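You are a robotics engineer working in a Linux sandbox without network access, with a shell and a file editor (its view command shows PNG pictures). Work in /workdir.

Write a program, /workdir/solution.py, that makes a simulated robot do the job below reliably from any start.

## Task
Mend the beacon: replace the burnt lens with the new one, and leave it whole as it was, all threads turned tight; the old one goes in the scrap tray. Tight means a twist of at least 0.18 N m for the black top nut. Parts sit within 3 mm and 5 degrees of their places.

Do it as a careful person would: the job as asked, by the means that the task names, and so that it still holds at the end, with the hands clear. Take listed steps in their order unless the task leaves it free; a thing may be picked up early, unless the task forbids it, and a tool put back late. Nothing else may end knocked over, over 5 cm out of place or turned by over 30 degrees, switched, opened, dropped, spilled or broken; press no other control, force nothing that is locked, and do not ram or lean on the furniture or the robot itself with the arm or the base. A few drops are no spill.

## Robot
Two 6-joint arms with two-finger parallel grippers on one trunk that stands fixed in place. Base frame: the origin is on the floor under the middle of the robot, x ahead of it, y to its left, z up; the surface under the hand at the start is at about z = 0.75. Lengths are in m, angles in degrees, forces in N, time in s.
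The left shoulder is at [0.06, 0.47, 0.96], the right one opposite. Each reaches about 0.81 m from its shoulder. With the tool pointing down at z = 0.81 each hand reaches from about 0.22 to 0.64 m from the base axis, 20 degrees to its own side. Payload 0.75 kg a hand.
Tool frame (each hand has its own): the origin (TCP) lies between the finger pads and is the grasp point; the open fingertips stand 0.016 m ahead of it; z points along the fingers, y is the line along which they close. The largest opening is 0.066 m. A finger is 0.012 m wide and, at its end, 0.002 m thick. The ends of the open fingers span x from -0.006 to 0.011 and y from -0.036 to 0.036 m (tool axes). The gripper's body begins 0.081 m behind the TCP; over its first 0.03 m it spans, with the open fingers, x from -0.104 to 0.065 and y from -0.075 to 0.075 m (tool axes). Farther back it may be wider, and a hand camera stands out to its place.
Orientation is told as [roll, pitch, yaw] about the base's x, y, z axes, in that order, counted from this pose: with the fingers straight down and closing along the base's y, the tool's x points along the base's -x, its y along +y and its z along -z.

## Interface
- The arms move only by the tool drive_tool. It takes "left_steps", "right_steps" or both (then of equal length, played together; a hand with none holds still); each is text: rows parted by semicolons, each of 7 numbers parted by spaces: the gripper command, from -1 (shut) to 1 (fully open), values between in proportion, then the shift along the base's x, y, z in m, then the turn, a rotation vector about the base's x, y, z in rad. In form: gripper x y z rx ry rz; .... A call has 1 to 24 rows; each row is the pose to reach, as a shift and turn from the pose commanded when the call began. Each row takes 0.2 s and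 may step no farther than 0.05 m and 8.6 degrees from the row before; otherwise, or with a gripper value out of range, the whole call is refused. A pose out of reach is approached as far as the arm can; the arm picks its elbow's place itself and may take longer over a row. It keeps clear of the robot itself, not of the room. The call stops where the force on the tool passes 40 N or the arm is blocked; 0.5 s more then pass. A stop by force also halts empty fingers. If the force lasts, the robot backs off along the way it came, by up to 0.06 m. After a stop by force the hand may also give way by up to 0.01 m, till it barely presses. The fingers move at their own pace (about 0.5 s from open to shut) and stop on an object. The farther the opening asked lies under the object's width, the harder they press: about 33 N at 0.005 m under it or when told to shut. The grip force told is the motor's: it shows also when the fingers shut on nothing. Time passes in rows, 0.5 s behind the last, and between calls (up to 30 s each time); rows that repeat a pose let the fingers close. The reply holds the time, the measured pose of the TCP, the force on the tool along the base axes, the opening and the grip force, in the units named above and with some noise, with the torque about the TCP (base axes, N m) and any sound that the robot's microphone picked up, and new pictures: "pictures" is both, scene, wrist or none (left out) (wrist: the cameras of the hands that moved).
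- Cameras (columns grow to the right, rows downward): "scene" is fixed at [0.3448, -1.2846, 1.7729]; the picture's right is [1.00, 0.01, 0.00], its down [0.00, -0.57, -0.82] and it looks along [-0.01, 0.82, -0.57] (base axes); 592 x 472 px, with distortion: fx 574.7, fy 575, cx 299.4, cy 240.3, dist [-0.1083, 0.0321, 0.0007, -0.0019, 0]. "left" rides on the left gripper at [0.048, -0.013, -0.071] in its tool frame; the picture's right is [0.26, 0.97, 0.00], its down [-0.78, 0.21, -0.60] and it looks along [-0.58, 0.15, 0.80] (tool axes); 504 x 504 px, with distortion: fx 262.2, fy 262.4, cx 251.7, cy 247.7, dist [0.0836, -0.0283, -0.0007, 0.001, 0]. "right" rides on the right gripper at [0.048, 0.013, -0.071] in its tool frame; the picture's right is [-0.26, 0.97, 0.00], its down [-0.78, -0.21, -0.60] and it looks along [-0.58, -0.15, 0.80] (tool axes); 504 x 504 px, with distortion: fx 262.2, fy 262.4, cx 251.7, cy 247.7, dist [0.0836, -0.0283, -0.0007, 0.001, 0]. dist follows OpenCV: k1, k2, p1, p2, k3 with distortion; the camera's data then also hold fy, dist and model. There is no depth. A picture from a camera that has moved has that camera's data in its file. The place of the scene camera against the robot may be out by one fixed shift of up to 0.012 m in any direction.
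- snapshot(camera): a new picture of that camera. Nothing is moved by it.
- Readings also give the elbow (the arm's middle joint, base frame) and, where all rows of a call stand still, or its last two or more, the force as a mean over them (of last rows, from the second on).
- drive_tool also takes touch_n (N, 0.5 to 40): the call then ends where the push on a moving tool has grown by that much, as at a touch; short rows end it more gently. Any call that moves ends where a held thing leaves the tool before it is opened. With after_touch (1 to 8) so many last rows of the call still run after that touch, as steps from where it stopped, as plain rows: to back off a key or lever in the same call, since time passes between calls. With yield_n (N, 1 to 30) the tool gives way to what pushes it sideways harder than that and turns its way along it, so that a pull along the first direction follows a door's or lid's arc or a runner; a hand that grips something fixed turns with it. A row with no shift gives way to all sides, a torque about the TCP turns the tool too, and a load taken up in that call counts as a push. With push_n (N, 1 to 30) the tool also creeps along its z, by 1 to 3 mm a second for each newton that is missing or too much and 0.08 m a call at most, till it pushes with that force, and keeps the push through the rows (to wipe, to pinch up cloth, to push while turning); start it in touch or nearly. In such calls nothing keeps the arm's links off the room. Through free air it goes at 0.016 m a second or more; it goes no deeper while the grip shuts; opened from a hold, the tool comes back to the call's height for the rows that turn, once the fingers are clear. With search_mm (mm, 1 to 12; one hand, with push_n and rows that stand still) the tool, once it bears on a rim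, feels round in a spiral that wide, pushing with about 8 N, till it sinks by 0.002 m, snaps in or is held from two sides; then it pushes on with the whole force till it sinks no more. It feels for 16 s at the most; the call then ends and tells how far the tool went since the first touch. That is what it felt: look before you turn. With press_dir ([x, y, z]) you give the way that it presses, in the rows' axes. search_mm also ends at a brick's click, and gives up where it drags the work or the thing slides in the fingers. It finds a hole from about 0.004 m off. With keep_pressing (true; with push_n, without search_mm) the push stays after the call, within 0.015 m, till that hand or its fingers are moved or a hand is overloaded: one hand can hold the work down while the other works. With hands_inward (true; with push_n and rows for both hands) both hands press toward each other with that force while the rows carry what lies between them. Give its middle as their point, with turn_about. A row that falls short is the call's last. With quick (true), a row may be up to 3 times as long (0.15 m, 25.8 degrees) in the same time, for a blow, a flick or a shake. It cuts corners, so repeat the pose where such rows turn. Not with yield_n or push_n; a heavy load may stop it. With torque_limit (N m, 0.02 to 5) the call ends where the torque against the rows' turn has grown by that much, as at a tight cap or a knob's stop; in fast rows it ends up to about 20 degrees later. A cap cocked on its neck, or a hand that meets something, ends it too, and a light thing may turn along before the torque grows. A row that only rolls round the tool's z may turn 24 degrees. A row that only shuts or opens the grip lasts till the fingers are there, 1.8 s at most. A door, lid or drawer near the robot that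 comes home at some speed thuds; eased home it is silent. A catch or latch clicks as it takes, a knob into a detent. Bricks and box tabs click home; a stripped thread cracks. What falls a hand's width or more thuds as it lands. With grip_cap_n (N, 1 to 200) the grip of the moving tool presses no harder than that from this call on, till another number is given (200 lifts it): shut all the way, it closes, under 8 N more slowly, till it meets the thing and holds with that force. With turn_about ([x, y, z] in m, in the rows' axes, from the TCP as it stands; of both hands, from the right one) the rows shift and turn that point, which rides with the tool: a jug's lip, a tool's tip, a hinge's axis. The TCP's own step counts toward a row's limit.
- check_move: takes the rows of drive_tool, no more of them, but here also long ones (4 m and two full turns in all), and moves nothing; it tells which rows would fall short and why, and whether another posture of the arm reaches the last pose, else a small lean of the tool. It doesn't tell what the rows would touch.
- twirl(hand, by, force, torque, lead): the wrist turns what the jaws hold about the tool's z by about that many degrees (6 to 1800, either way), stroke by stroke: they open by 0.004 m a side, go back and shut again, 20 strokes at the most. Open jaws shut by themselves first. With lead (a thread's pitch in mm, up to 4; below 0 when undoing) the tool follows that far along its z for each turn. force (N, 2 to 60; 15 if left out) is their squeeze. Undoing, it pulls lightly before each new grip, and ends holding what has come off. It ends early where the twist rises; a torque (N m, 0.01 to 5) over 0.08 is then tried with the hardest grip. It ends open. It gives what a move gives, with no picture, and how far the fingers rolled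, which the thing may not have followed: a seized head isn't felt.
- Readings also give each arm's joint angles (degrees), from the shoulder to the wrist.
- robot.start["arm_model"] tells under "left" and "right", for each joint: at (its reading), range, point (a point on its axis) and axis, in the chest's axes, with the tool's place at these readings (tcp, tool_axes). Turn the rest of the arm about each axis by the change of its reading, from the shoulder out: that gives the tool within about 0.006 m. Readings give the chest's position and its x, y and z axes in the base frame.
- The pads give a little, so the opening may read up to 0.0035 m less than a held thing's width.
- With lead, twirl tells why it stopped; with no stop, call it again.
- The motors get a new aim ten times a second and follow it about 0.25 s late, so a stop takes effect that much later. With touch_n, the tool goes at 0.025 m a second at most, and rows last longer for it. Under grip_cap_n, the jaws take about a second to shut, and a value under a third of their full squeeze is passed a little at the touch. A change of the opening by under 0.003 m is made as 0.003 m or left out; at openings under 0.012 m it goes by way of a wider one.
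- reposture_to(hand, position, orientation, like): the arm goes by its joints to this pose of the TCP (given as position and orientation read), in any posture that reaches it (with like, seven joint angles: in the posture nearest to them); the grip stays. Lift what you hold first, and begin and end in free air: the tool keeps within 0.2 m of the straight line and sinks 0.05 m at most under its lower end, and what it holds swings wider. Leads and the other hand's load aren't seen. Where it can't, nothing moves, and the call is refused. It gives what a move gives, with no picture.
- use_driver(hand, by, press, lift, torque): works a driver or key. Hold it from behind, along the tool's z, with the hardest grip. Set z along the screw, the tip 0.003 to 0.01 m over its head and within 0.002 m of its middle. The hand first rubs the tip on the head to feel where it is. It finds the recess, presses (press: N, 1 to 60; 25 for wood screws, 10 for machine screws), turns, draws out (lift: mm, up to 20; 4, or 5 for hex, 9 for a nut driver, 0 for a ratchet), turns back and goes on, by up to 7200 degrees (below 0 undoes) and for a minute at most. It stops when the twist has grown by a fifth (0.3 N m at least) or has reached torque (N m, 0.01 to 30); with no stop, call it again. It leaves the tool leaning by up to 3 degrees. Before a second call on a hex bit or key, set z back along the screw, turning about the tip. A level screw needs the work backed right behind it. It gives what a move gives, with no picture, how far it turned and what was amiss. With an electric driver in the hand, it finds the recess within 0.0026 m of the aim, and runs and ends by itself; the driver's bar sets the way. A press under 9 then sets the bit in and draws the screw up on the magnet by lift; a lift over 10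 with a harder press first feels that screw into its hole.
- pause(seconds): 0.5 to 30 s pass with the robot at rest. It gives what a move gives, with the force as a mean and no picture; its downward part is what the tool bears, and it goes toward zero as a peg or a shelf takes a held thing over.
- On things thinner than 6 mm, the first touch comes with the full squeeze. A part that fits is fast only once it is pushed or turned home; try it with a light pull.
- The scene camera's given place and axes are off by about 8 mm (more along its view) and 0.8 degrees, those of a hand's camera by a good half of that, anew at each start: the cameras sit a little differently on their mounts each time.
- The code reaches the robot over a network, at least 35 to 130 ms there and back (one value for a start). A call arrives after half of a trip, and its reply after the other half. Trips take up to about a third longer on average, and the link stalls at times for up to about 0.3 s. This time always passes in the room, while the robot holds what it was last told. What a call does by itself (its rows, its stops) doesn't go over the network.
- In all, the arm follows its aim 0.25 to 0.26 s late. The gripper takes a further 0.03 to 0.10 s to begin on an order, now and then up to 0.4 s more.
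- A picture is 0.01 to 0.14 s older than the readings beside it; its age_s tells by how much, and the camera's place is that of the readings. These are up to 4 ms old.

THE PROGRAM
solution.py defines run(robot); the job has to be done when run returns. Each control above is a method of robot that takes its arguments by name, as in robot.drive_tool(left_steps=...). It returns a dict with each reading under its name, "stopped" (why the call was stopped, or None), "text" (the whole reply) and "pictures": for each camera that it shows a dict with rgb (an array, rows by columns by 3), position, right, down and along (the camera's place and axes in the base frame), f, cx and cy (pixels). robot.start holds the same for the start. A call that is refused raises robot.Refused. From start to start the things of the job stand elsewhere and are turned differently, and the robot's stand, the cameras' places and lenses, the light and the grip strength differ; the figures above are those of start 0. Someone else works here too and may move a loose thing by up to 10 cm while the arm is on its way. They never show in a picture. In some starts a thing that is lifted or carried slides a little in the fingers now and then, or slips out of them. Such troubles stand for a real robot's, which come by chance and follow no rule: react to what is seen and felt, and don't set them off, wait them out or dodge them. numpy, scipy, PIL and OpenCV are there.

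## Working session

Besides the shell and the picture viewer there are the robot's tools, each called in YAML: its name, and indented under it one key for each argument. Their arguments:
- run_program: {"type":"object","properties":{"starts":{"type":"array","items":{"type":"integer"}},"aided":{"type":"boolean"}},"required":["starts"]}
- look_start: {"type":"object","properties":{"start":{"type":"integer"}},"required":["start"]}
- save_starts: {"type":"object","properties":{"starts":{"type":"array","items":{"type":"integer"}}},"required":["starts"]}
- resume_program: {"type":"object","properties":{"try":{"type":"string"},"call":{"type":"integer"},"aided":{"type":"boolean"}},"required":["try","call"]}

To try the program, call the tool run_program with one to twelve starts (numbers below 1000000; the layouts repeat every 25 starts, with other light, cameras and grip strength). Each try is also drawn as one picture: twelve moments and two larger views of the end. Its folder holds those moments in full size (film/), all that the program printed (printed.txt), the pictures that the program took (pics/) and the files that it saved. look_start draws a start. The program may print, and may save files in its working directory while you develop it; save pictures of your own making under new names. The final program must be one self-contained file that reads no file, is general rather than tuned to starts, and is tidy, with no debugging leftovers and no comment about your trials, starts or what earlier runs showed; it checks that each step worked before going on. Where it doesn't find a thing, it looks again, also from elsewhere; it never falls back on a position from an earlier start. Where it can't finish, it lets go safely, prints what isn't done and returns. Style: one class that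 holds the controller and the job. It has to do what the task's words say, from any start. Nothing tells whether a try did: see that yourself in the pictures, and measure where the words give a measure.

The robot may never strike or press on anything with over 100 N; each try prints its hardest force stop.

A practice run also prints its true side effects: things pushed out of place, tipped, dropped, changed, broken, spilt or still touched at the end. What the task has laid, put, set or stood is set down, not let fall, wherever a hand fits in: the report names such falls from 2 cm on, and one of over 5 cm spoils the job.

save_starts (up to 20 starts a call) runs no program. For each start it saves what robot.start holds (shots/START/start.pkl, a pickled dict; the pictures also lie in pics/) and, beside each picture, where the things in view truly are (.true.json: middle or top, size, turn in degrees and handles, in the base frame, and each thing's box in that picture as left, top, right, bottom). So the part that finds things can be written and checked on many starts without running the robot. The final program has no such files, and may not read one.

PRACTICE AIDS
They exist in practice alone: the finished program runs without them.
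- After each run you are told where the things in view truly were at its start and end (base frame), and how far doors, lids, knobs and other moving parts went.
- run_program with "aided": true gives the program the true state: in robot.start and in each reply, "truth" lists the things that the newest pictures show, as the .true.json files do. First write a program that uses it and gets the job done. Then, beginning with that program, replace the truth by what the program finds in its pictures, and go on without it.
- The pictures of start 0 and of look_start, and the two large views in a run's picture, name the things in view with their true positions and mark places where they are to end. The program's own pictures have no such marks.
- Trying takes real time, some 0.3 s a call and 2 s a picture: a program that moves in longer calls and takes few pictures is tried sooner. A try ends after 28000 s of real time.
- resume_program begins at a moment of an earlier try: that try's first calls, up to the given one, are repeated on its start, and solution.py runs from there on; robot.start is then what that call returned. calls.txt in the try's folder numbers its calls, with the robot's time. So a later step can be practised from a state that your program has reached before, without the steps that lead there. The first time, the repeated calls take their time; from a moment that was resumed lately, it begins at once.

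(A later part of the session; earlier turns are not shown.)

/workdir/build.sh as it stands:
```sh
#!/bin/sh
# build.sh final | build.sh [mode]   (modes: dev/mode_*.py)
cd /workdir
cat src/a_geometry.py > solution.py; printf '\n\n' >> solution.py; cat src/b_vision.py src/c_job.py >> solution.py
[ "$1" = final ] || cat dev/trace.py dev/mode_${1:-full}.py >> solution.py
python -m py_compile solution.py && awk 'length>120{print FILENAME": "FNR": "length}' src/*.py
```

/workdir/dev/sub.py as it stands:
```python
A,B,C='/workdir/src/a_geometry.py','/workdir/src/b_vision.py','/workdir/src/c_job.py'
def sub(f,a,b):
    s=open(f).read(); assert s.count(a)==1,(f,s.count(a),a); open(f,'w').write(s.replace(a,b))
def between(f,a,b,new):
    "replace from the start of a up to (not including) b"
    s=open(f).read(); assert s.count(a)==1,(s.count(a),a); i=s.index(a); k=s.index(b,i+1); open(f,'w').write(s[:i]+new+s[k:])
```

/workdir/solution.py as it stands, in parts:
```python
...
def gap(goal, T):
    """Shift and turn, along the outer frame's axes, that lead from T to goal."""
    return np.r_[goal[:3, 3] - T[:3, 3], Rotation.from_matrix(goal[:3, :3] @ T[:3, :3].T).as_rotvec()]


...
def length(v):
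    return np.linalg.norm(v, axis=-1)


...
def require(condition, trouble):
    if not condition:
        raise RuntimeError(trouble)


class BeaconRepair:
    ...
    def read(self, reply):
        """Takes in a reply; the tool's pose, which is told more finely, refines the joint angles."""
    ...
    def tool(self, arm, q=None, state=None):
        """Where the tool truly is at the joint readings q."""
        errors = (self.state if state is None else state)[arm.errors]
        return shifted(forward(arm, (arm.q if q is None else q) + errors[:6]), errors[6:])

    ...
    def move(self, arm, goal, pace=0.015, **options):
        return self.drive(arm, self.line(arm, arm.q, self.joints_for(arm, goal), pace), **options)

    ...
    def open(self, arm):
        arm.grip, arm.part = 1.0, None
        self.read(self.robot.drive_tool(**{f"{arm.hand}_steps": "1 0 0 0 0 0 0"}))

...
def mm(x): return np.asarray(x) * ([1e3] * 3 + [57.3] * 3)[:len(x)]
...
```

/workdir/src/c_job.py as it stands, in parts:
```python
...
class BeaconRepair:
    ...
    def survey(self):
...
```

```bash
cd /workdir && python - <<'E'
exec(open('/workdir/dev/sub.py').read())
between(C,'''        for _ in range(3):
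            require(not self.move(arm, goal, pace, **options), "the hand met something")''','''
    def aim(''','''        for tries in range(5):
            require(not self.move(arm, goal, pace, **options), "the hand met something")
            miss = gap(goal, self.tool(arm))[:3]
            if length(miss) < 0.002 or tries > 1 and length(miss * [0.5, 0.5, 1]) < 0.005:
                return
        raise RuntimeError("the hand didn't get to its place")
''')
E
./build.sh final && cp solution.py dev/final_042.py && rm -rf dev/src_042 && cp -r src dev/src_042 && diff dev/final_037.py solution.py
```

```text
34c34
< LIGHT_PRESS = {"push_n": 3, "press_dir": [0, 0, -1]}
---
> LIGHT_PRESS, GENTLY = {"push_n": 3, "press_dir": [0, 0, -1]}, {"pace": 0.008, "touch_n": 15}
616c616
<                               origin=None, resting=True, mounts=[])
---
>                               origin=None, resting=True, pressing=False, mounts=[])
685,686c685,686
<         """Commands the pose that the arm is in; rows count from the commanded pose, which a stop leaves unknown."""
<         arm.command = forward(arm, arm.q + self.give(arm, arm.q)[0])
---
>         """Commands the pose that the arm is in; rows count from the command, which stops and presses leave unknown."""
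>         arm.command, arm.pressing = forward(arm, arm.q + self.give(arm, arm.q)[0]), False
693a694,695
>             if arm.pressing:
>                 self.anchor(arm)
705,706c707,709
<             arm.command, stopped = aims[-1], reply["stopped"] or "out of reach" in reply["text"]
<             if stopped or "push_n" in options:
---
>             arm.command, arm.pressing = aims[-1], "push_n" in options
>             stopped = reply["stopped"] or "out of reach" in reply["text"]
>             if stopped:
736c739
<         for _ in range(3):
---
>         for tries in range(5):
739c742
<             if length(miss) < 0.002:
---
>             if length(miss) < 0.002 or tries > 1 and length(miss * [0.5, 0.5, 1]) < 0.005:
741c744
<         require(length(miss * [0.5, 0.5, 1]) < 0.005, "the hand didn't get to its place")
---
>         raise RuntimeError("the hand didn't get to its place")
753c756,758
<         self.drive(arm, [arm.q])
---
>         self.read(self.robot.drive_tool(**{f"{arm.hand}_steps": "1 0 0 0 0 0 0"}))
>         if arm.pressing:
>             self.anchor(arm)
1199c1204
<             self.close_in(arm, place @ inverse(held))
---
>             self.close_in(arm, place @ inverse(held), **GENTLY)
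1205c1210,1214
<         arm.held, arm.origin = inverse(self.tool(arm)) @ place, place
---
>         self.take_up(arm, name, place)
> 
>     def take_up(self, arm, name, place):
>         """Lifts a part that the fingers have shut on."""
>         arm.held, arm.origin, stacked = inverse(self.tool(arm)) @ place, place, name in self.stack
1228,1230c1237,1244
<     def close_in(self, arm, goal):
<         self.reach(arm, goal, 0.008, touch_n=15)
<         self.aim(arm, PAD, apply(goal, PAD))
---
>     def close_in(self, arm, goal, point=PAD, **options):
>         """Brings the open hand to goal and aims a point of it finely, anew if that has changed its height."""
>         for _ in range(3):
>             if length(gap(goal, self.tool(arm))[:3]) > 0.002:
>                 self.reach(arm, goal, **options)
>             self.aim(arm, point, apply(goal, point))
>             if abs(apply(self.tool(arm), point)[2] - apply(goal, point)[2]) < 0.005:
>                 return
1268a1283
>         """Opens and draws back. A press is kept till then, since the hand may rise as the arm relaxes."""
1270c1285,1286
<         self.anchor(arm)
---
>         if not arm.pressing:
>             self.anchor(arm)
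1288a1305,1306
>         if name == "nut":
>             self.drive(arm, [arm.q] * 5, **LIGHT_PRESS)
1335c1353
<         self.close_in(arm, self.on_rod(0) @ inverse(held))
---
>         self.close_in(arm, self.on_rod(0) @ inverse(held), **GENTLY)
1406,1408c1424
<         if length(gap(nut @ inverse(stroke.held), self.tool(arm))[:3]) > 0.002:
<             self.reach(arm, nut @ inverse(stroke.held), 0.005)
<         self.aim(arm, apply(stroke.held, GRIP_HEIGHT["nut"] * UP), nut[:3, 3])
---
>         self.close_in(arm, nut @ inverse(stroke.held), apply(stroke.held, GRIP_HEIGHT["nut"] * UP), pace=0.005)
1414c1430
<         """Runs the nut off its thread, at the last with a press that keeps it sitting on the rod."""
---
>         """Runs the nut off its thread and lifts it. In the last strokes a press keeps it sitting on the rod."""
1421c1437
<         self.let_go(stroke.arm)
---
>         self.take_up(stroke.arm, "nut", self.on_rod(self.seat("nut")))
1513d1528
<             self.anchor(arm)
1515a1531
>             self.anchor(arm)
```

run_program:
  starts: [332,330,312,313,315,316,318,319,321,322,323,324]

```text
start 332: the program ran to its end; ended at 1087 s after 658 calls; force stops 0; side effects: none; picture: runs/042_start332/film.png
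truly, at the start (base frame, m): beacon base middle [0.501, -0.085, 0.833], turned -114.0 degrees; green lens middle [0.501, -0.085, 0.802], turned -114.0 degrees; new lens middle [0.508, 0.026, 0.766], turned -66.0 degrees; red lens middle [0.501, -0.085, 0.866], turned -114.0 degrees; white sounder middle [0.501, -0.085, 0.894], turned -114.0 degrees; black top nut middle [0.501, -0.085, 0.917], turned -114.0 degrees; burnt lens middle [0.501, -0.085, 0.834], turned -114.0 degrees; col scrap top [0.415, -0.324, 0.754], turned -101.0 degrees; scrap tray middle [0.415, -0.324, 0.764], turned -101.0 degrees; case screw middle [0.622, 0.123, 0.768], turned 10.0 degrees; steel parts dish middle [0.64, 0.135, 0.771], turned -90.0 degrees; case screw middle [0.66, 0.117, 0.768], turned 125.0 degrees; case screw middle [0.65, 0.155, 0.768], turned -70.0 degrees; patch lead middle [0.652, -0.041, 0.753]
truly, at the end (base frame, m): beacon base middle [0.501, -0.084, 0.833], turned -113.0 degrees; green lens middle [0.501, -0.084, 0.802], turned -113.0 degrees; new lens middle [0.501, -0.084, 0.834], turned -65.0 degrees; red lens middle [0.501, -0.084, 0.866], turned -113.0 degrees; white sounder middle [0.501, -0.084, 0.894], turned -113.0 degrees; black top nut middle [0.501, -0.084, 0.917], turned 82.0 degrees; burnt lens middle [0.416, -0.324, 0.77], turned -136.0 degrees; col scrap top [0.415, -0.324, 0.754], turned -101.0 degrees; scrap tray middle [0.415, -0.324, 0.764], turned -101.0 degrees
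truly, parts that move: label print button slides from 0 (shut) to 2 (open) mm: -0 at the start, -0 to -0 on the way, -0 at the end; dock clone button slides from 0 (shut) to 2 (open) mm: -0 at the start, -0 to -0 on the way, -0 at the end
The beacon is mended.

start 330: the program ran to its end; ended at 1165 s after 734 calls; force stops 0; side effects: none; picture: runs/042_start330/film.png
truly, at the start (base frame, m): beacon base middle [0.406, 0.007, 0.833], turned -75.0 degrees; green lens middle [0.406, 0.007, 0.802], turned -75.0 degrees; new lens middle [0.447, 0.194, 0.766], turned -91.0 degrees; red lens middle [0.406, 0.007, 0.866], turned -75.0 degrees; white sounder middle [0.406, 0.007, 0.894], turned -75.0 degrees; black top nut middle [0.406, 0.007, 0.917], turned -75.0 degrees; burnt lens middle [0.406, 0.007, 0.834], turned -75.0 degrees; col scrap top [0.475, -0.215, 0.754], turned -104.0 degrees; scrap tray middle [0.475, -0.215, 0.764], turned -104.0 degrees; case screw middle [0.622, 0.223, 0.768], turned 10.0 degrees; steel parts dish middle [0.64, 0.235, 0.771], turned -90.0 degrees; case screw middle [0.66, 0.217, 0.768], turned 125.0 degrees; patch lead middle [0.653, 0.059, 0.753]; hard drive middle [0.642, -0.135, 0.76], turned -89.0 degrees
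truly, at the end (base frame, m): beacon base middle [0.403, 0.001, 0.833], turned -69.0 degrees; green lens middle [0.404, 0.001, 0.802], turned -69.0 degrees; new lens middle [0.404, 0.001, 0.834], turned -119.0 degrees; red lens middle [0.402, 0.001, 0.866], turned -68.0 degrees; white sounder middle [0.403, 0.001, 0.894], turned -63.0 degrees; black top nut middle [0.403, 0.001, 0.917], turned 112.0 degrees; burnt lens middle [0.478, -0.213, 0.77], turned -92.0 degrees; col scrap top [0.475, -0.215, 0.754], turned -104.0 degrees; scrap tray middle [0.475, -0.215, 0.764], turned -104.0 degrees
truly, parts that move: dock clone button slides from 0 (shut) to 2 (open) mm: -0 at the start, -0 to -0 on the way, -0 at the end; label print button slides from 0 (shut) to 2 (open) mm: -0 at the start, -0 to -0 on the way, -0 at the end; dock test button slides from 0 (shut) to 2 (open) mm: -0 at the start, -0 to -0 on the way, -0 at the end; cable tester power switch slides from 0 (shut) to 12 (open) mm: 0 at the start, 0 to 0 on the way, 0 at the end; cable test button slides from 0 (shut) to 2 (open) mm: -0 at the start, -0 to -0 on the way, -0 at the end
The beacon is mended.

start 312: the program ran to its end; ended at 110 s after 46 calls; force stops 0; side effects: none; picture: runs/042_start312/film.png
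truly, at the start (base frame, m): beacon base middle [0.39, 0.182, 0.863], turned -83.0 degrees; green lens middle [0.39, 0.182, 0.832], turned -83.0 degrees; new lens middle [0.388, 0.175, 0.766], turned -102.0 degrees; red lens middle [0.39, 0.182, 0.896], turned -83.0 degrees; white sounder middle [0.39, 0.182, 0.924], turned -83.0 degrees; black top nut middle [0.39, 0.182, 0.947], turned -83.0 degrees; burnt lens middle [0.39, 0.182, 0.864], turned -83.0 degrees; col scrap top [0.348, -0.009, 0.754], turned 100.0 degrees; scrap tray middle [0.348, -0.009, 0.764], turned 100.0 degrees; hard drive middle [0.542, -0.085, 0.76], turned -89.0 degrees; patch lead middle [0.553, 0.109, 0.753]; steel parts dish middle [0.54, 0.285, 0.771], turned -90.0 degrees; flat screwdriver middle [0.57, 0.63, 1.295], turned -90.0 degrees; right patch plug middle [0.618, 0.01, 0.757], turned -90.0 degrees; hard drive middle [0.543, -0.216, 0.76], turned -91.0 degrees; left patch plug middle [0.618, 0.11, 0.757], turned -90.0 degrees
truly, at the end (base frame, m): beacon base middle [0.39, 0.182, 0.863], turned -83.0 degrees; green lens middle [0.39, 0.182, 0.832], turned -83.0 degrees; new lens middle [0.388, 0.175, 0.766], turned -102.0 degrees; red lens middle [0.39, 0.182, 0.896], turned -83.0 degrees; white sounder middle [0.39, 0.182, 0.924], turned -83.0 degrees; black top nut middle [0.39, 0.182, 0.947], turned -83.0 degrees; burnt lens middle [0.39, 0.182, 0.864], turned -83.0 degrees; col scrap top [0.348, -0.009, 0.754], turned 100.0 degrees; cross screwdriver middle [0.485, -0.505, 0.765], turned -86.0 degrees; case screw middle [0.522, 0.273, 0.768], turned 10.0 degrees
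Trouble: no grip serves to move the beacon.
Trouble: no grip serves to move the beacon.
Trouble: no grip serves to move the beacon.
Trouble: no grip serves to move the beacon.
Trouble: no grip serves to move the beacon.
Trouble: no grip serves to move the beacon.
Not done: the burnt lens isn't in the scrap tray; the new lens isn't in; the nut isn't drawn tight; the work isn't checked.

start 313: the program ran to its end; ended at 663 s after 420 calls; force stops 0; side effects: none; picture: runs/042_start313/film.png
truly, at the start (base frame, m): beacon base middle [0.307, 0.008, 0.833], turned -58.0 degrees; green lens middle [0.307, 0.008, 0.802], turned -58.0 degrees; new lens middle [0.304, 0.188, 0.766], turned -84.0 degrees; red lens middle [0.307, 0.008, 0.866], turned -58.0 degrees; white sounder middle [0.307, 0.008, 0.894], turned -58.0 degrees; black top nut middle [0.307, 0.008, 0.917], turned -58.0 degrees; burnt lens middle [0.307, 0.008, 0.834], turned -58.0 degrees; col scrap top [0.342, -0.147, 0.754], turned -91.0 degrees; scrap tray middle [0.342, -0.147, 0.764], turned -91.0 degrees; hard drive middle [0.542, -0.135, 0.76], turned -88.0 degrees; hard drive middle [0.543, -0.266, 0.76], turned -91.0 degrees; case screw middle [0.522, 0.223, 0.768], turned 10.0 degrees; steel parts dish middle [0.54, 0.235, 0.771], turned -90.0 degrees; patch lead middle [0.552, 0.059, 0.753]; right patch plug middle [0.618, -0.04, 0.757], turned -90.0 degrees; hard drive middle [0.542, -0.395, 0.76], turned -89.0 degrees
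truly, at the end (base frame, m): beacon base middle [0.304, 0.011, 0.833], turned -59.0 degrees; green lens middle [0.304, 0.011, 0.802], turned -59.0 degrees; new lens middle [0.304, 0.011, 0.834], turned -86.0 degrees; red lens middle [0.304, 0.011, 0.866], turned -12.0 degrees; white sounder middle [0.304, 0.01, 0.894], turned -58.0 degrees; black top nut middle [0.304, 0.011, 0.917], turned 19.0 degrees; burnt lens middle [0.343, -0.147, 0.77], turned -79.0 degrees; col scrap top [0.342, -0.147, 0.754], turned -91.0 degrees; scrap tray middle [0.342, -0.147, 0.764], turned -91.0 degrees
truly, parts that move: dock clone button slides from 0 (shut) to 2 (open) mm: -0 at the start, -0 to -0 on the way, -0 at the end; cable tester power switch slides from 0 (shut) to 12 (open) mm: 0 at the start, 0 to 0 on the way, 0 at the end; cable test button slides from 0 (shut) to 2 (open) mm: -0 at the start, -0 to -0 on the way, -0 at the end; label print button slides from 0 (shut) to 2 (open) mm: -0 at the start, -0 to -0 on the way, -0 at the end
The beacon is mended.

start 315: the program ran to its end; ended at 747 s after 471 calls; force stops 0; side effects: none; picture: runs/042_start315/film.png
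truly, at the start (base frame, m): beacon base middle [0.396, 0.24, 0.833], turned -117.0 degrees; green lens middle [0.395, 0.239, 0.802], turned -116.0 degrees; new lens middle [0.608, 0.184, 0.77], turned 158.0 degrees; red lens middle [0.395, 0.239, 0.866], turned -116.0 degrees; white sounder middle [0.395, 0.239, 0.894], turned -116.0 degrees; black top nut middle [0.396, 0.24, 0.917], turned -114.0 degrees; burnt lens middle [0.395, 0.239, 0.834], turned -116.0 degrees; col scrap top [0.397, 0.038, 0.754], turned -164.0 degrees; scrap tray middle [0.397, 0.038, 0.764], turned -164.0 degrees; hard drive middle [0.642, -0.085, 0.76], turned -89.0 degrees
truly, at the end (base frame, m): beacon base middle [0.39, 0.24, 0.833], turned -117.0 degrees; green lens middle [0.389, 0.24, 0.802], turned -116.0 degrees; new lens middle [0.39, 0.241, 0.834], turned -127.0 degrees; red lens middle [0.389, 0.241, 0.866], turned -116.0 degrees; white sounder middle [0.389, 0.241, 0.894], turned -115.0 degrees; black top nut middle [0.39, 0.24, 0.917], turned -5.0 degrees; burnt lens middle [0.396, 0.038, 0.77], turned -139.0 degrees; col scrap top [0.397, 0.038, 0.754], turned -164.0 degrees
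The beacon is mended.

start 316: the program ran to its end; ended at 686 s after 446 calls; force stops 0; side effects: none; picture: runs/042_start316/film.png
truly, at the start (base frame, m): beacon base middle [0.439, -0.078, 0.833], turned -80.0 degrees; green lens middle [0.439, -0.078, 0.802], turned -80.0 degrees; new lens middle [0.44, 0.02, 0.766], turned -91.0 degrees; red lens middle [0.439, -0.078, 0.866], turned -80.0 degrees; white sounder middle [0.439, -0.078, 0.894], turned -80.0 degrees; black top nut middle [0.439, -0.078, 0.917], turned -80.0 degrees; burnt lens middle [0.439, -0.078, 0.834], turned -80.0 degrees; col scrap top [0.454, -0.249, 0.754], turned -104.0 degrees; case screw middle [0.622, 0.173, 0.768], turned 10.0 degrees; patch lead middle [0.652, 0.009, 0.753]; steel parts dish middle [0.64, 0.185, 0.771], turned -90.0 degrees; scrap tray middle [0.454, -0.249, 0.764], turned -104.0 degrees; case screw middle [0.65, 0.205, 0.768], turned -70.0 degrees
truly, at the end (base frame, m): beacon base middle [0.438, -0.082, 0.833], turned -77.0 degrees; green lens middle [0.438, -0.082, 0.802], turned -77.0 degrees; new lens middle [0.438, -0.083, 0.834], turned -45.0 degrees; red lens middle [0.438, -0.083, 0.866], turned -77.0 degrees; white sounder middle [0.439, -0.082, 0.894], turned -77.0 degrees; black top nut middle [0.438, -0.082, 0.917], turned -35.0 degrees; burnt lens middle [0.456, -0.25, 0.77], turned -100.0 degrees; col scrap top [0.454, -0.249, 0.754], turned -104.0 degrees; scrap tray middle [0.454, -0.249, 0.764], turned -104.0 degrees
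truly, parts that move: dock clone button slides from 0 (shut) to 2 (open) mm: -0 at the start, -0 to -0 on the way, -0 at the end; dock test button slides from 0 (shut) to 2 (open) mm: -0 at the start, -0 to -0 on the way, -0 at the end; label print button slides from 0 (shut) to 2 (open) mm: -0 at the start, -0 to -0 on the way, -0 at the end; cable tester power switch slides from 0 (shut) to 12 (open) mm: 0 at the start, 0 to 0 on the way, 0 at the end; cable test button slides from 0 (shut) to 2 (open) mm: -0 at the start, -0 to -0 on the way, -0 at the end
The beacon is mended.

start 318: the program ran to its end; ended at 728 s after 447 calls; force stops 0; side effects: none; picture: runs/042_start318/film.png
truly, at the start (base frame, m): beacon base middle [0.382, 0.096, 0.833], turned -92.0 degrees; green lens middle [0.382, 0.096, 0.802], turned -92.0 degrees; new lens middle [0.508, 0.253, 0.789], turned 43.0 degrees; red lens middle [0.382, 0.096, 0.866], turned -92.0 degrees; white sounder middle [0.382, 0.096, 0.894], turned -92.0 degrees; black top nut middle [0.382, 0.096, 0.917], turned -92.0 degrees; burnt lens middle [0.382, 0.096, 0.834], turned -92.0 degrees; col scrap top [0.323, -0.173, 0.754], turned -75.0 degrees; scrap tray middle [0.323, -0.173, 0.764], turned -75.0 degrees; hard drive middle [0.492, -0.085, 0.76], turned -89.0 degrees; hard drive middle [0.493, -0.216, 0.76], turned -91.0 degrees; right patch plug middle [0.568, 0.01, 0.757], turned -90.0 degrees; patch lead middle [0.503, 0.109, 0.753]; left patch plug middle [0.568, 0.11, 0.757], turned -90.0 degrees; cable tester power switch middle [0.672, -0.037, 0.783], slid to 0.0 (shut 0.0, open 0.012); cable test button middle [0.674, -0.086, 0.782], slid to -0.0 (shut 0.0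, open 0.002)
truly, at the end (base frame, m): beacon base middle [0.382, 0.099, 0.833], turned -95.0 degrees; green lens middle [0.382, 0.099, 0.802], turned -96.0 degrees; new lens middle [0.381, 0.099, 0.834], turned -32.0 degrees; red lens middle [0.381, 0.1, 0.866], turned -121.0 degrees; white sounder middle [0.381, 0.1, 0.894], turned -97.0 degrees; black top nut middle [0.382, 0.099, 0.917], turned 9.0 degrees; burnt lens middle [0.322, -0.173, 0.77], turned -90.0 degrees; col scrap top [0.323, -0.173, 0.754], turned -75.0 degrees; scrap tray middle [0.323, -0.173, 0.764], turned -75.0 degrees; case screw middle [0.472, 0.273, 0.768], turned 10.0 degrees; cross screwdriver middle [0.435, -0.505, 0.765], turned -86.0 degrees; steel parts dish middle [0.49, 0.285, 0.771], turned -90.0 degrees; case screw middle [0.5, 0.305, 0.768], turned -70.0 degrees; hard drive middle [0.492, -0.345, 0.76], turned -89.0 degrees; hard drive middle [0.493, -0.216, 0.76], turned -91.0 degrees
truly, parts that move: cable tester power switch slides from 0 (shut) to 12 (open) mm: 0 at the start, 0 to 0 on the way, 0 at the end; cable test button slides from 0 (shut) to 2 (open) mm: -0 at the start, -0 to -0 on the way, -0 at the end; dock clone button slides from 0 (shut) to 2 (open) mm: -0 at the start, -0 to -0 on the way, -0 at the end; label print button slides from 0 (shut) to 2 (open) mm: -0 at the start, -0 to -0 on the way, -0 at the end
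The beacon is mended.

start 319: the program ran to its end; ended at 795 s after 506 calls; force stops 0; side effects: none; picture: runs/042_start319/film.png
truly, at the start (base frame, m): beacon base middle [0.407, 0.132, 0.833], turned -98.0 degrees; green lens middle [0.406, 0.132, 0.802], turned -101.0 degrees; new lens middle [0.307, 0.034, 0.766], turned -152.0 degrees; red lens middle [0.406, 0.132, 0.866], turned -101.0 degrees; white sounder middle [0.406, 0.132, 0.894], turned -101.0 degrees; black top nut middle [0.407, 0.132, 0.917], turned -95.0 degrees; burnt lens middle [0.406, 0.132, 0.834], turned -101.0 degrees; col scrap top [0.419, -0.108, 0.754], turned 174.0 degrees; scrap tray middle [0.419, -0.108, 0.764], turned 174.0 degrees; case screw middle [0.572, 0.173, 0.768], turned 10.0 degrees; steel parts dish middle [0.59, 0.185, 0.771], turned -90.0 degrees; case screw middle [0.6, 0.205, 0.768], turned -70.0 degrees; case screw middle [0.61, 0.167, 0.768], turned 125.0 degrees
truly, at the end (base frame, m): beacon base middle [0.404, 0.131, 0.833], turned -101.0 degrees; green lens middle [0.403, 0.132, 0.802], turned -105.0 degrees; new lens middle [0.404, 0.132, 0.834], turned -137.0 degrees; red lens middle [0.404, 0.131, 0.866], turned -120.0 degrees; white sounder middle [0.404, 0.131, 0.894], turned -99.0 degrees; black top nut middle [0.404, 0.131, 0.917], turned -45.0 degrees; burnt lens middle [0.417, -0.107, 0.77], turned -124.0 degrees; col scrap top [0.419, -0.108, 0.754], turned 174.0 degrees; scrap tray middle [0.419, -0.108, 0.764], turned 174.0 degrees
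truly, parts that move: cable test button slides from 0 (shut) to 2 (open) mm: -0 at the start, -0 to -0 on the way, -0 at the end
Trouble: the beacon isn't where it was.
Trouble: the fingers missed the new lens.
Trouble: the red lens slipped out of the fingers.
The beacon is mended.

start 321: the program ran to its end; ended at 706 s after 473 calls; force stops 0; side effects: none; picture: runs/042_start321/film.png
truly, at the start (base frame, m): beacon base middle [0.404, 0.084, 0.833], turned -122.0 degrees; green lens middle [0.404, 0.084, 0.802], turned -122.0 degrees; new lens middle [0.494, 0.208, 0.766], turned -108.0 degrees; red lens middle [0.404, 0.084, 0.866], turned -122.0 degrees; white sounder middle [0.404, 0.084, 0.894], turned -122.0 degrees; black top nut middle [0.404, 0.084, 0.917], turned -122.0 degrees; burnt lens middle [0.404, 0.084, 0.834], turned -122.0 degrees; col scrap top [0.442, -0.111, 0.754], turned -70.0 degrees; scrap tray middle [0.442, -0.111, 0.764], turned -70.0 degrees; case screw middle [0.622, 0.323, 0.768], turned 10.0 degrees; steel parts dish middle [0.64, 0.335, 0.771], turned -90.0 degrees; patch lead middle [0.652, 0.159, 0.753]
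truly, at the end (base frame, m): beacon base middle [0.397, 0.084, 0.833], turned -129.0 degrees; green lens middle [0.397, 0.084, 0.802], turned -129.0 degrees; new lens middle [0.396, 0.085, 0.834], turned -137.0 degrees; red lens middle [0.397, 0.084, 0.866], turned -134.0 degrees; white sounder middle [0.397, 0.084, 0.894], turned -174.0 degrees; black top nut middle [0.397, 0.084, 0.917], turned -68.0 degrees; burnt lens middle [0.451, -0.105, 0.77], turned 170.0 degrees; col scrap top [0.442, -0.111, 0.754], turned -70.0 degrees; scrap tray middle [0.442, -0.111, 0.764], turned -70.0 degrees
truly, parts that move: dock clone button slides from 0 (shut) to 2 (open) mm: -0 at the start, -0 to -0 on the way, -0 at the end; dock test button slides from 0 (shut) to 2 (open) mm: -0 at the start, -0 to -0 on the way, -0 at the end; cable tester power switch slides from 0 (shut) to 12 (open) mm: 0 at the start, 0 to 0 on the way, 0 at the end; label print button slides from 0 (shut) to 2 (open) mm: -0 at the start, -0 to -0 on the way, -0 at the end; cable test button slides from 0 (shut) to 2 (open) mm: -0 at the start, -0 to -0 on the way, -0 at the end
Trouble: the red lens isn't where it was.
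The beacon is mended.

start 322: the program ran to its end; ended at 658 s after 425 calls; force stops 0; side effects: none; picture: runs/042_start322/film.png
truly, at the start (base frame, m): beacon base middle [0.267, 0.067, 0.833], turned -102.0 degrees; green lens middle [0.267, 0.067, 0.802], turned -102.0 degrees; new lens middle [0.302, 0.142, 0.766], turned -86.0 degrees; red lens middle [0.267, 0.067, 0.866], turned -102.0 degrees; white sounder middle [0.267, 0.067, 0.894], turned -102.0 degrees; black top nut middle [0.267, 0.067, 0.917], turned -102.0 degrees; burnt lens middle [0.267, 0.067, 0.834], turned -102.0 degrees; col scrap top [0.258, -0.131, 0.754], turned -91.0 degrees; scrap tray middle [0.258, -0.131, 0.764], turned -91.0 degrees; case screw middle [0.472, 0.173, 0.768], turned 10.0 degrees; case screw middle [0.5, 0.205, 0.768], turned -70.0 degrees; steel parts dish middle [0.49, 0.185, 0.771], turned -90.0 degrees; hard drive middle [0.492, -0.185, 0.76], turned -89.0 degrees; case screw middle [0.51, 0.167, 0.768], turned 125.0 degrees; patch lead middle [0.502, 0.009, 0.753]; right patch plug middle [0.568, -0.09, 0.757], turned -90.0 degrees
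truly, at the end (base frame, m): beacon base middle [0.268, 0.067, 0.833], turned -105.0 degrees; green lens middle [0.268, 0.067, 0.802], turned -105.0 degrees; new lens middle [0.267, 0.068, 0.834], turned -161.0 degrees; red lens middle [0.267, 0.067, 0.866], turned -155.0 degrees; white sounder middle [0.268, 0.067, 0.894], turned -105.0 degrees; black top nut middle [0.268, 0.067, 0.917], turned -6.0 degrees; burnt lens middle [0.259, -0.132, 0.77], turned -79.0 degrees; col scrap top [0.258, -0.131, 0.754], turned -91.0 degrees; scrap tray middle [0.258, -0.131, 0.764], turned -91.0 degrees; hard drive middle [0.493, -0.316, 0.76], turned -91.0 degrees; case screw middle [0.472, 0.173, 0.768], turned 10.0 degrees; hard drive middle [0.492, -0.445, 0.76], turned -89.0 degrees; flat screwdriver middle [0.52, 0.53, 1.295], turned -90.0 degrees; case screw middle [0.5, 0.205, 0.768], turned -70.0 degrees; steel parts dish middle [0.49, 0.185, 0.771], turned -90.0 degrees; hard drive middle [0.492, -0.185, 0.76], turned -89.0 degrees
The beacon is mended.

start 323: the program ran to its end; ended at 828 s after 523 calls; force stops 0; side effects: none; picture: runs/042_start323/film.png
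truly, at the start (base frame, m): beacon base middle [0.488, 0.125, 0.833], turned -102.0 degrees; green lens middle [0.488, 0.125, 0.802], turned -102.0 degrees; new lens middle [0.472, 0.218, 0.766], turned -74.0 degrees; red lens middle [0.488, 0.125, 0.866], turned -102.0 degrees; white sounder middle [0.488, 0.125, 0.894], turned -102.0 degrees; black top nut middle [0.488, 0.125, 0.917], turned -102.0 degrees; burnt lens middle [0.488, 0.125, 0.834], turned -102.0 degrees; col scrap top [0.386, -0.149, 0.754], turned -88.0 degrees; scrap tray middle [0.386, -0.149, 0.764], turned -88.0 degrees; steel parts dish middle [0.64, 0.285, 0.771], turned -90.0 degrees
truly, at the end (base frame, m): beacon base middle [0.471, 0.128, 0.833], turned -102.0 degrees; green lens middle [0.47, 0.128, 0.802], turned -102.0 degrees; new lens middle [0.47, 0.128, 0.834], turned -97.0 degrees; red lens middle [0.47, 0.128, 0.866], turned -102.0 degrees; white sounder middle [0.47, 0.128, 0.894], turned -102.0 degrees; black top nut middle [0.471, 0.128, 0.917], turned -20.0 degrees; burnt lens middle [0.384, -0.15, 0.77], turned -170.0 degrees; col scrap top [0.386, -0.149, 0.754], turned -88.0 degrees; scrap tray middle [0.386, -0.149, 0.764], turned -88.0 degrees
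truly, parts that move: cable tester power switch slides from 0 (shut) to 12 (open) mm: 0 at the start, 0 to 0 on the way, 0 at the end
Trouble: the new lens isn't where it was.
The beacon is mended.

start 324: the program ran to its end; ended at 619 s after 402 calls; force stops 0; side effects: none; picture: runs/042_start324/film.png
truly, at the start (base frame, m): beacon base middle [0.439, 0.135, 0.833], turned -51.0 degrees; green lens middle [0.439, 0.135, 0.802], turned -51.0 degrees; new lens middle [0.443, 0.295, 0.766], turned -99.0 degrees; red lens middle [0.439, 0.135, 0.866], turned -51.0 degrees; white sounder middle [0.439, 0.135, 0.894], turned -51.0 degrees; black top nut middle [0.439, 0.135, 0.917], turned -51.0 degrees; burnt lens middle [0.439, 0.135, 0.834], turned -51.0 degrees; col scrap top [0.369, -0.084, 0.754], turned -119.0 degrees; scrap tray middle [0.369, -0.084, 0.764], turned -119.0 degrees; hard drive middle [0.592, -0.035, 0.76], turned -89.0 degrees; hard drive middle [0.593, -0.166, 0.76], turned -91.0 degrees; hard drive middle [0.592, -0.295, 0.76], turned -89.0 degrees; patch lead middle [0.603, 0.159, 0.753]; right patch plug middle [0.668, 0.06, 0.757], turned -90.0 degrees
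truly, at the end (base frame, m): beacon base middle [0.437, 0.134, 0.833], turned -52.0 degrees; green lens middle [0.437, 0.134, 0.802], turned -52.0 degrees; new lens middle [0.436, 0.135, 0.834], turned -169.0 degrees; red lens middle [0.437, 0.133, 0.866], turned -53.0 degrees; white sounder middle [0.437, 0.134, 0.894], turned -52.0 degrees; black top nut middle [0.437, 0.134, 0.917], turned 15.0 degrees; burnt lens middle [0.372, -0.085, 0.77], turned -78.0 degrees; col scrap top [0.369, -0.084, 0.754], turned -119.0 degrees; scrap tray middle [0.369, -0.084, 0.764], turned -119.0 degrees
truly, parts that move: cable tester power switch slides from 0 (shut) to 12 (open) mm: 0 at the start, 0 to 0 on the way, 0 at the end; dock clone button slides from 0 (shut) to 2 (open) mm: -0 at the start, -0 to -0 on the way, -0 at the end; label print button slides from 0 (shut) to 2 (open) mm: -0 at the start, -0 to -0 on the way, -0 at the end; cable test button slides from 0 (shut) to 2 (open) mm: -0 at the start, -0 to -0 on the way, -0 at the end
The beacon is mended.
```

```bash
cd /workdir
cat > dev/mode_survey.py <<'E'
def MODE(j):
    j.survey()
E
./build.sh survey
```

```text
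(no output)
```

run_program:
  starts: [312,37,62,87]
  aided: true

```text
start 312: the program ran to its end; ended at 83 s after 33 calls; force stops 0; side effects: none; picture: runs/043_start312/film.png
truly, at the start (base frame, m): beacon base middle [0.39, 0.182, 0.863], turned -83.0 degrees; green lens middle [0.39, 0.182, 0.832], turned -83.0 degrees; new lens middle [0.388, 0.175, 0.766], turned -102.0 degrees; red lens middle [0.39, 0.182, 0.896], turned -83.0 degrees; white sounder middle [0.39, 0.182, 0.924], turned -83.0 degrees; black top nut middle [0.39, 0.182, 0.947], turned -83.0 degrees; burnt lens middle [0.39, 0.182, 0.864], turned -83.0 degrees; col scrap top [0.348, -0.009, 0.754], turned 100.0 degrees; scrap tray middle [0.348, -0.009, 0.764], turned 100.0 degrees; hard drive middle [0.542, -0.085, 0.76], turned -89.0 degrees; patch lead middle [0.553, 0.109, 0.753]; steel parts dish middle [0.54, 0.285, 0.771], turned -90.0 degrees; flat screwdriver middle [0.57, 0.63, 1.295], turned -90.0 degrees; right patch plug middle [0.618, 0.01, 0.757], turned -90.0 degrees; hard drive middle [0.543, -0.216, 0.76], turned -91.0 degrees; left patch plug middle [0.618, 0.11, 0.757], turned -90.0 degrees
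truly, at the end (base frame, m): beacon base middle [0.39, 0.182, 0.863], turned -83.0 degrees; green lens middle [0.39, 0.182, 0.832], turned -83.0 degrees; new lens middle [0.388, 0.175, 0.766], turned -102.0 degrees; red lens middle [0.39, 0.182, 0.896], turned -83.0 degrees; white sounder middle [0.39, 0.182, 0.924], turned -83.0 degrees; black top nut middle [0.39, 0.182, 0.947], turned -83.0 degrees; burnt lens middle [0.39, 0.182, 0.864], turned -83.0 degrees; col scrap top [0.348, -0.009, 0.754], turned 100.0 degrees; case screw middle [0.522, 0.273, 0.768], turned 10.0 degrees; steel parts dish middle [0.54, 0.285, 0.771], turned -90.0 degrees; case screw middle [0.55, 0.305, 0.768], turned -70.0 degrees; case screw middle [0.56, 0.267, 0.768], turned 125.0 degrees; scrap tray middle [0.348, -0.009, 0.764], turned 100.0 degrees; paper ball middle [0.638, 0.362, 0.768]; patch lead middle [0.553, 0.109, 0.753]; cross screwdriver middle [0.485, -0.505, 0.765], turned -86.0 degrees
truly, parts that move: cable tester power switch slides from 0 (shut) to 12 (open) mm: 0 at the start, 0 to 0 on the way, 0 at the end

start 37: the program ran to its end; ended at 83 s after 33 calls; force stops 0; side effects: none; picture: runs/043_start37/film.png
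truly, at the start (base frame, m): beacon base middle [0.39, 0.182, 0.863], turned -83.0 degrees; green lens middle [0.39, 0.182, 0.832], turned -83.0 degrees; new lens middle [0.388, 0.175, 0.766], turned -102.0 degrees; red lens middle [0.39, 0.182, 0.896], turned -83.0 degrees; white sounder middle [0.39, 0.182, 0.924], turned -83.0 degrees; black top nut middle [0.39, 0.182, 0.947], turned -83.0 degrees; burnt lens middle [0.39, 0.182, 0.864], turned -83.0 degrees; col scrap top [0.348, -0.009, 0.754], turned 100.0 degrees; scrap tray middle [0.348, -0.009, 0.764], turned 100.0 degrees; hard drive middle [0.542, -0.085, 0.76], turned -89.0 degrees; patch lead middle [0.553, 0.109, 0.753]; right patch plug middle [0.618, 0.01, 0.757], turned -90.0 degrees; steel parts dish middle [0.54, 0.285, 0.771], turned -90.0 degrees; hard drive middle [0.543, -0.216, 0.76], turned -91.0 degrees; left patch plug middle [0.618, 0.11, 0.757], turned -90.0 degrees
truly, at the end (base frame, m): beacon base middle [0.39, 0.182, 0.863], turned -83.0 degrees; green lens middle [0.39, 0.182, 0.832], turned -83.0 degrees; new lens middle [0.388, 0.175, 0.766], turned -102.0 degrees; red lens middle [0.39, 0.182, 0.896], turned -83.0 degrees; white sounder middle [0.39, 0.182, 0.924], turned -83.0 degrees; black top nut middle [0.39, 0.182, 0.947], turned -83.0 degrees; burnt lens middle [0.39, 0.182, 0.864], turned -83.0 degrees; col scrap top [0.348, -0.009, 0.754], turned 100.0 degrees; case screw middle [0.522, 0.273, 0.768], turned 10.0 degrees; steel parts dish middle [0.54, 0.285, 0.771], turned -90.0 degrees; case screw middle [0.55, 0.305, 0.768], turned -70.0 degrees; case screw middle [0.56, 0.267, 0.768], turned 125.0 degrees; scrap tray middle [0.348, -0.009, 0.764], turned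 100.0 degrees; paper ball middle [0.638, 0.362, 0.768]; patch lead middle [0.553, 0.109, 0.753]; cross screwdriver middle [0.485, -0.505, 0.765], turned -86.0 degrees
truly, parts that move: cable tester power switch slides from 0 (shut) to 12 (open) mm: 0 at the start, 0 to 0 on the way, 0 at the end

start 62: the program ran to its end; ended at 88 s after 34 calls; force stops 0; side effects: none; picture: runs/043_start62/film.png
truly, at the start (base frame, m): beacon base middle [0.39, 0.182, 0.863], turned -83.0 degrees; green lens middle [0.39, 0.182, 0.832], turned -83.0 degrees; new lens middle [0.388, 0.175, 0.766], turned -102.0 degrees; red lens middle [0.39, 0.182, 0.896], turned -83.0 degrees; white sounder middle [0.39, 0.182, 0.924], turned -83.0 degrees; black top nut middle [0.39, 0.182, 0.947], turned -83.0 degrees; burnt lens middle [0.39, 0.182, 0.864], turned -83.0 degrees; col scrap top [0.348, -0.009, 0.754], turned 100.0 degrees; scrap tray middle [0.348, -0.009, 0.764], turned 100.0 degrees; case screw middle [0.522, 0.273, 0.768], turned 10.0 degrees; case screw middle [0.55, 0.305, 0.768], turned -70.0 degrees; steel parts dish middle [0.54, 0.285, 0.771], turned -90.0 degrees; case screw middle [0.56, 0.267, 0.768], turned 125.0 degrees; hard drive middle [0.542, -0.085, 0.76], turned -88.0 degrees; paper ball middle [0.638, 0.362, 0.768]; patch lead middle [0.552, 0.109, 0.753]
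truly, at the end (base frame, m): beacon base middle [0.39, 0.182, 0.863], turned -83.0 degrees; green lens middle [0.39, 0.182, 0.832], turned -83.0 degrees; new lens middle [0.388, 0.175, 0.766], turned -102.0 degrees; red lens middle [0.39, 0.182, 0.896], turned -83.0 degrees; white sounder middle [0.39, 0.182, 0.924], turned -83.0 degrees; black top nut middle [0.39, 0.182, 0.947], turned -83.0 degrees; burnt lens middle [0.39, 0.182, 0.864], turned -83.0 degrees; col scrap top [0.348, -0.009, 0.754], turned 100.0 degrees; case screw middle [0.522, 0.273, 0.768], turned 10.0 degrees; steel parts dish middle [0.54, 0.285, 0.771], turned -90.0 degrees; case screw middle [0.55, 0.305, 0.768], turned -70.0 degrees; case screw middle [0.56, 0.267, 0.768], turned 125.0 degrees; scrap tray middle [0.348, -0.009, 0.764], turned 100.0 degrees; paper ball middle [0.638, 0.362, 0.768]; patch lead middle [0.552, 0.109, 0.753]; cross screwdriver middle [0.485, -0.505, 0.765], turned -86.0 degrees
truly, parts that move: cable tester power switch slides from 0 (shut) to 12 (open) mm: 0 at the start, 0 to 0 on the way, 0 at the end

start 87: the program ran to its end; ended at 86 s after 33 calls; force stops 0; side effects: none; picture: runs/043_start87/film.png
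truly, at the start (base frame, m): beacon base middle [0.39, 0.182, 0.863], turned -83.0 degrees; green lens middle [0.39, 0.182, 0.832], turned -83.0 degrees; new lens middle [0.388, 0.175, 0.766], turned -102.0 degrees; red lens middle [0.39, 0.182, 0.896], turned -83.0 degrees; white sounder middle [0.39, 0.182, 0.924], turned -83.0 degrees; black top nut middle [0.39, 0.182, 0.947], turned -83.0 degrees; burnt lens middle [0.39, 0.182, 0.864], turned -83.0 degrees; col scrap top [0.348, -0.009, 0.754], turned 100.0 degrees; scrap tray middle [0.348, -0.009, 0.764], turned 100.0 degrees; hard drive middle [0.542, -0.085, 0.76], turned -89.0 degrees; patch lead middle [0.553, 0.109, 0.753]; hard drive middle [0.543, -0.216, 0.76], turned -91.0 degrees; right patch plug middle [0.618, 0.01, 0.757], turned -90.0 degrees; flat screwdriver middle [0.57, 0.63, 1.295], turned -90.0 degrees; left patch plug middle [0.618, 0.11, 0.757], turned -90.0 degrees; steel parts dish middle [0.54, 0.285, 0.771], turned -90.0 degrees
truly, at the end (base frame, m): beacon base middle [0.39, 0.182, 0.863], turned -83.0 degrees; green lens middle [0.39, 0.182, 0.832], turned -83.0 degrees; new lens middle [0.388, 0.175, 0.766], turned -102.0 degrees; red lens middle [0.39, 0.182, 0.896], turned -83.0 degrees; white sounder middle [0.39, 0.182, 0.924], turned -83.0 degrees; black top nut middle [0.39, 0.182, 0.947], turned -83.0 degrees; burnt lens middle [0.39, 0.182, 0.864], turned -83.0 degrees; col scrap top [0.348, -0.009, 0.754], turned 100.0 degrees; case screw middle [0.522, 0.273, 0.768], turned 10.0 degrees; steel parts dish middle [0.54, 0.285, 0.771], turned -90.0 degrees; case screw middle [0.55, 0.305, 0.768], turned -70.0 degrees; case screw middle [0.56, 0.267, 0.768],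 turned 125.0 degrees; scrap tray middle [0.348, -0.009, 0.764], turned 100.0 degrees; paper ball middle [0.638, 0.362, 0.768]; patch lead middle [0.553, 0.109, 0.753]; cross screwdriver middle [0.485, -0.505, 0.765], turned -86.0 degrees
truly, parts that move: cable tester power switch slides from 0 (shut) to 12 (open) mm: 0 at the start, 0 to 0 on the way, 0 at the end
```

```bash
cd /workdir && ls && cat build.sh && cat dev/off5.py && ls runs/043_* && wc -l src/*
```

```text
__pycache__
build.sh
dev
pics
runs
shots
solution.py
src
start0
summ.py
v
#!/bin/sh
# build.sh final | build.sh [mode]   (modes: dev/mode_*.py)
cd /workdir
cat src/a_geometry.py > solution.py; printf '\n\n' >> solution.py; cat src/b_vision.py src/c_job.py >> solution.py
[ "$1" = final ] || cat dev/trace.py dev/mode_${1:-full}.py >> solution.py
python -m py_compile solution.py && awk 'length>120{print FILENAME": "FNR": "length}' src/*.py
import sys,time; sys.path.insert(0,'/workdir/dev')
from off4 import *
def job(d):
    J=pickle.load(open(d+'/job.pkl','rb')); j=S.BeaconRepair.__new__(S.BeaconRepair); j.__dict__.update(J); return j
def jview(j,C,P,n):
    hand='left' if 'left' in P[n].split('/')[-1] else 'right'; arm=[a for a in j.arms if a.hand==hand][0]
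    rep=[c[2] for c in C[:n] if hand+'_width' in c[2]][-1]; j.read(rep); v=view(P[n]); v.arm,v.q=arm,arm.q
    for h in S.finger_hulls(arm.width): S.cover(v,S.apply(S.inverse(arm.mount),h))
    return v
if __name__=='__main__':
  d='/workdir/runs/035_start263'; C,P=pics(d); j=job(d)
  for pair,mid in (((510,513),[508.5,77.8,761]),((687,690),[513.6,76.9,761]),((771,774),[509.5,74.8,761]),((827,830),[511.7,80.1,761])):
    vs=[jview(j,C,P,n) for n in pair]; it=iter(vs); j.view_of=lambda *a,**k: next(it)
    t=time.time(); T=j.study_nut(np.array(mid)/1e3)
    print(pair, None if T is None else (1e3*S.middle_of('nut',T), 100*T[:3,2]), round(time.time()-t,1))
runs/043_start312:
calls.pkl
calls.txt
dev.txt
film
film.png
job.pkl
ov
pics
printed.txt
solution.py

runs/043_start37:
calls.pkl
calls.txt
dev.txt
film
film.png
job.pkl
ov
pics
printed.txt
solution.py

runs/043_start62:
calls.pkl
calls.txt
dev.txt
film
film.png
job.pkl
ov
pics
printed.txt
solution.py

runs/043_start87:
calls.pkl
calls.txt
dev.txt
film
film.png
job.pkl
ov
pics
printed.txt
solution.py
  152 src/a_geometry.py
  348 src/b_vision.py
 1073 src/c_job.py
 1573 total
```

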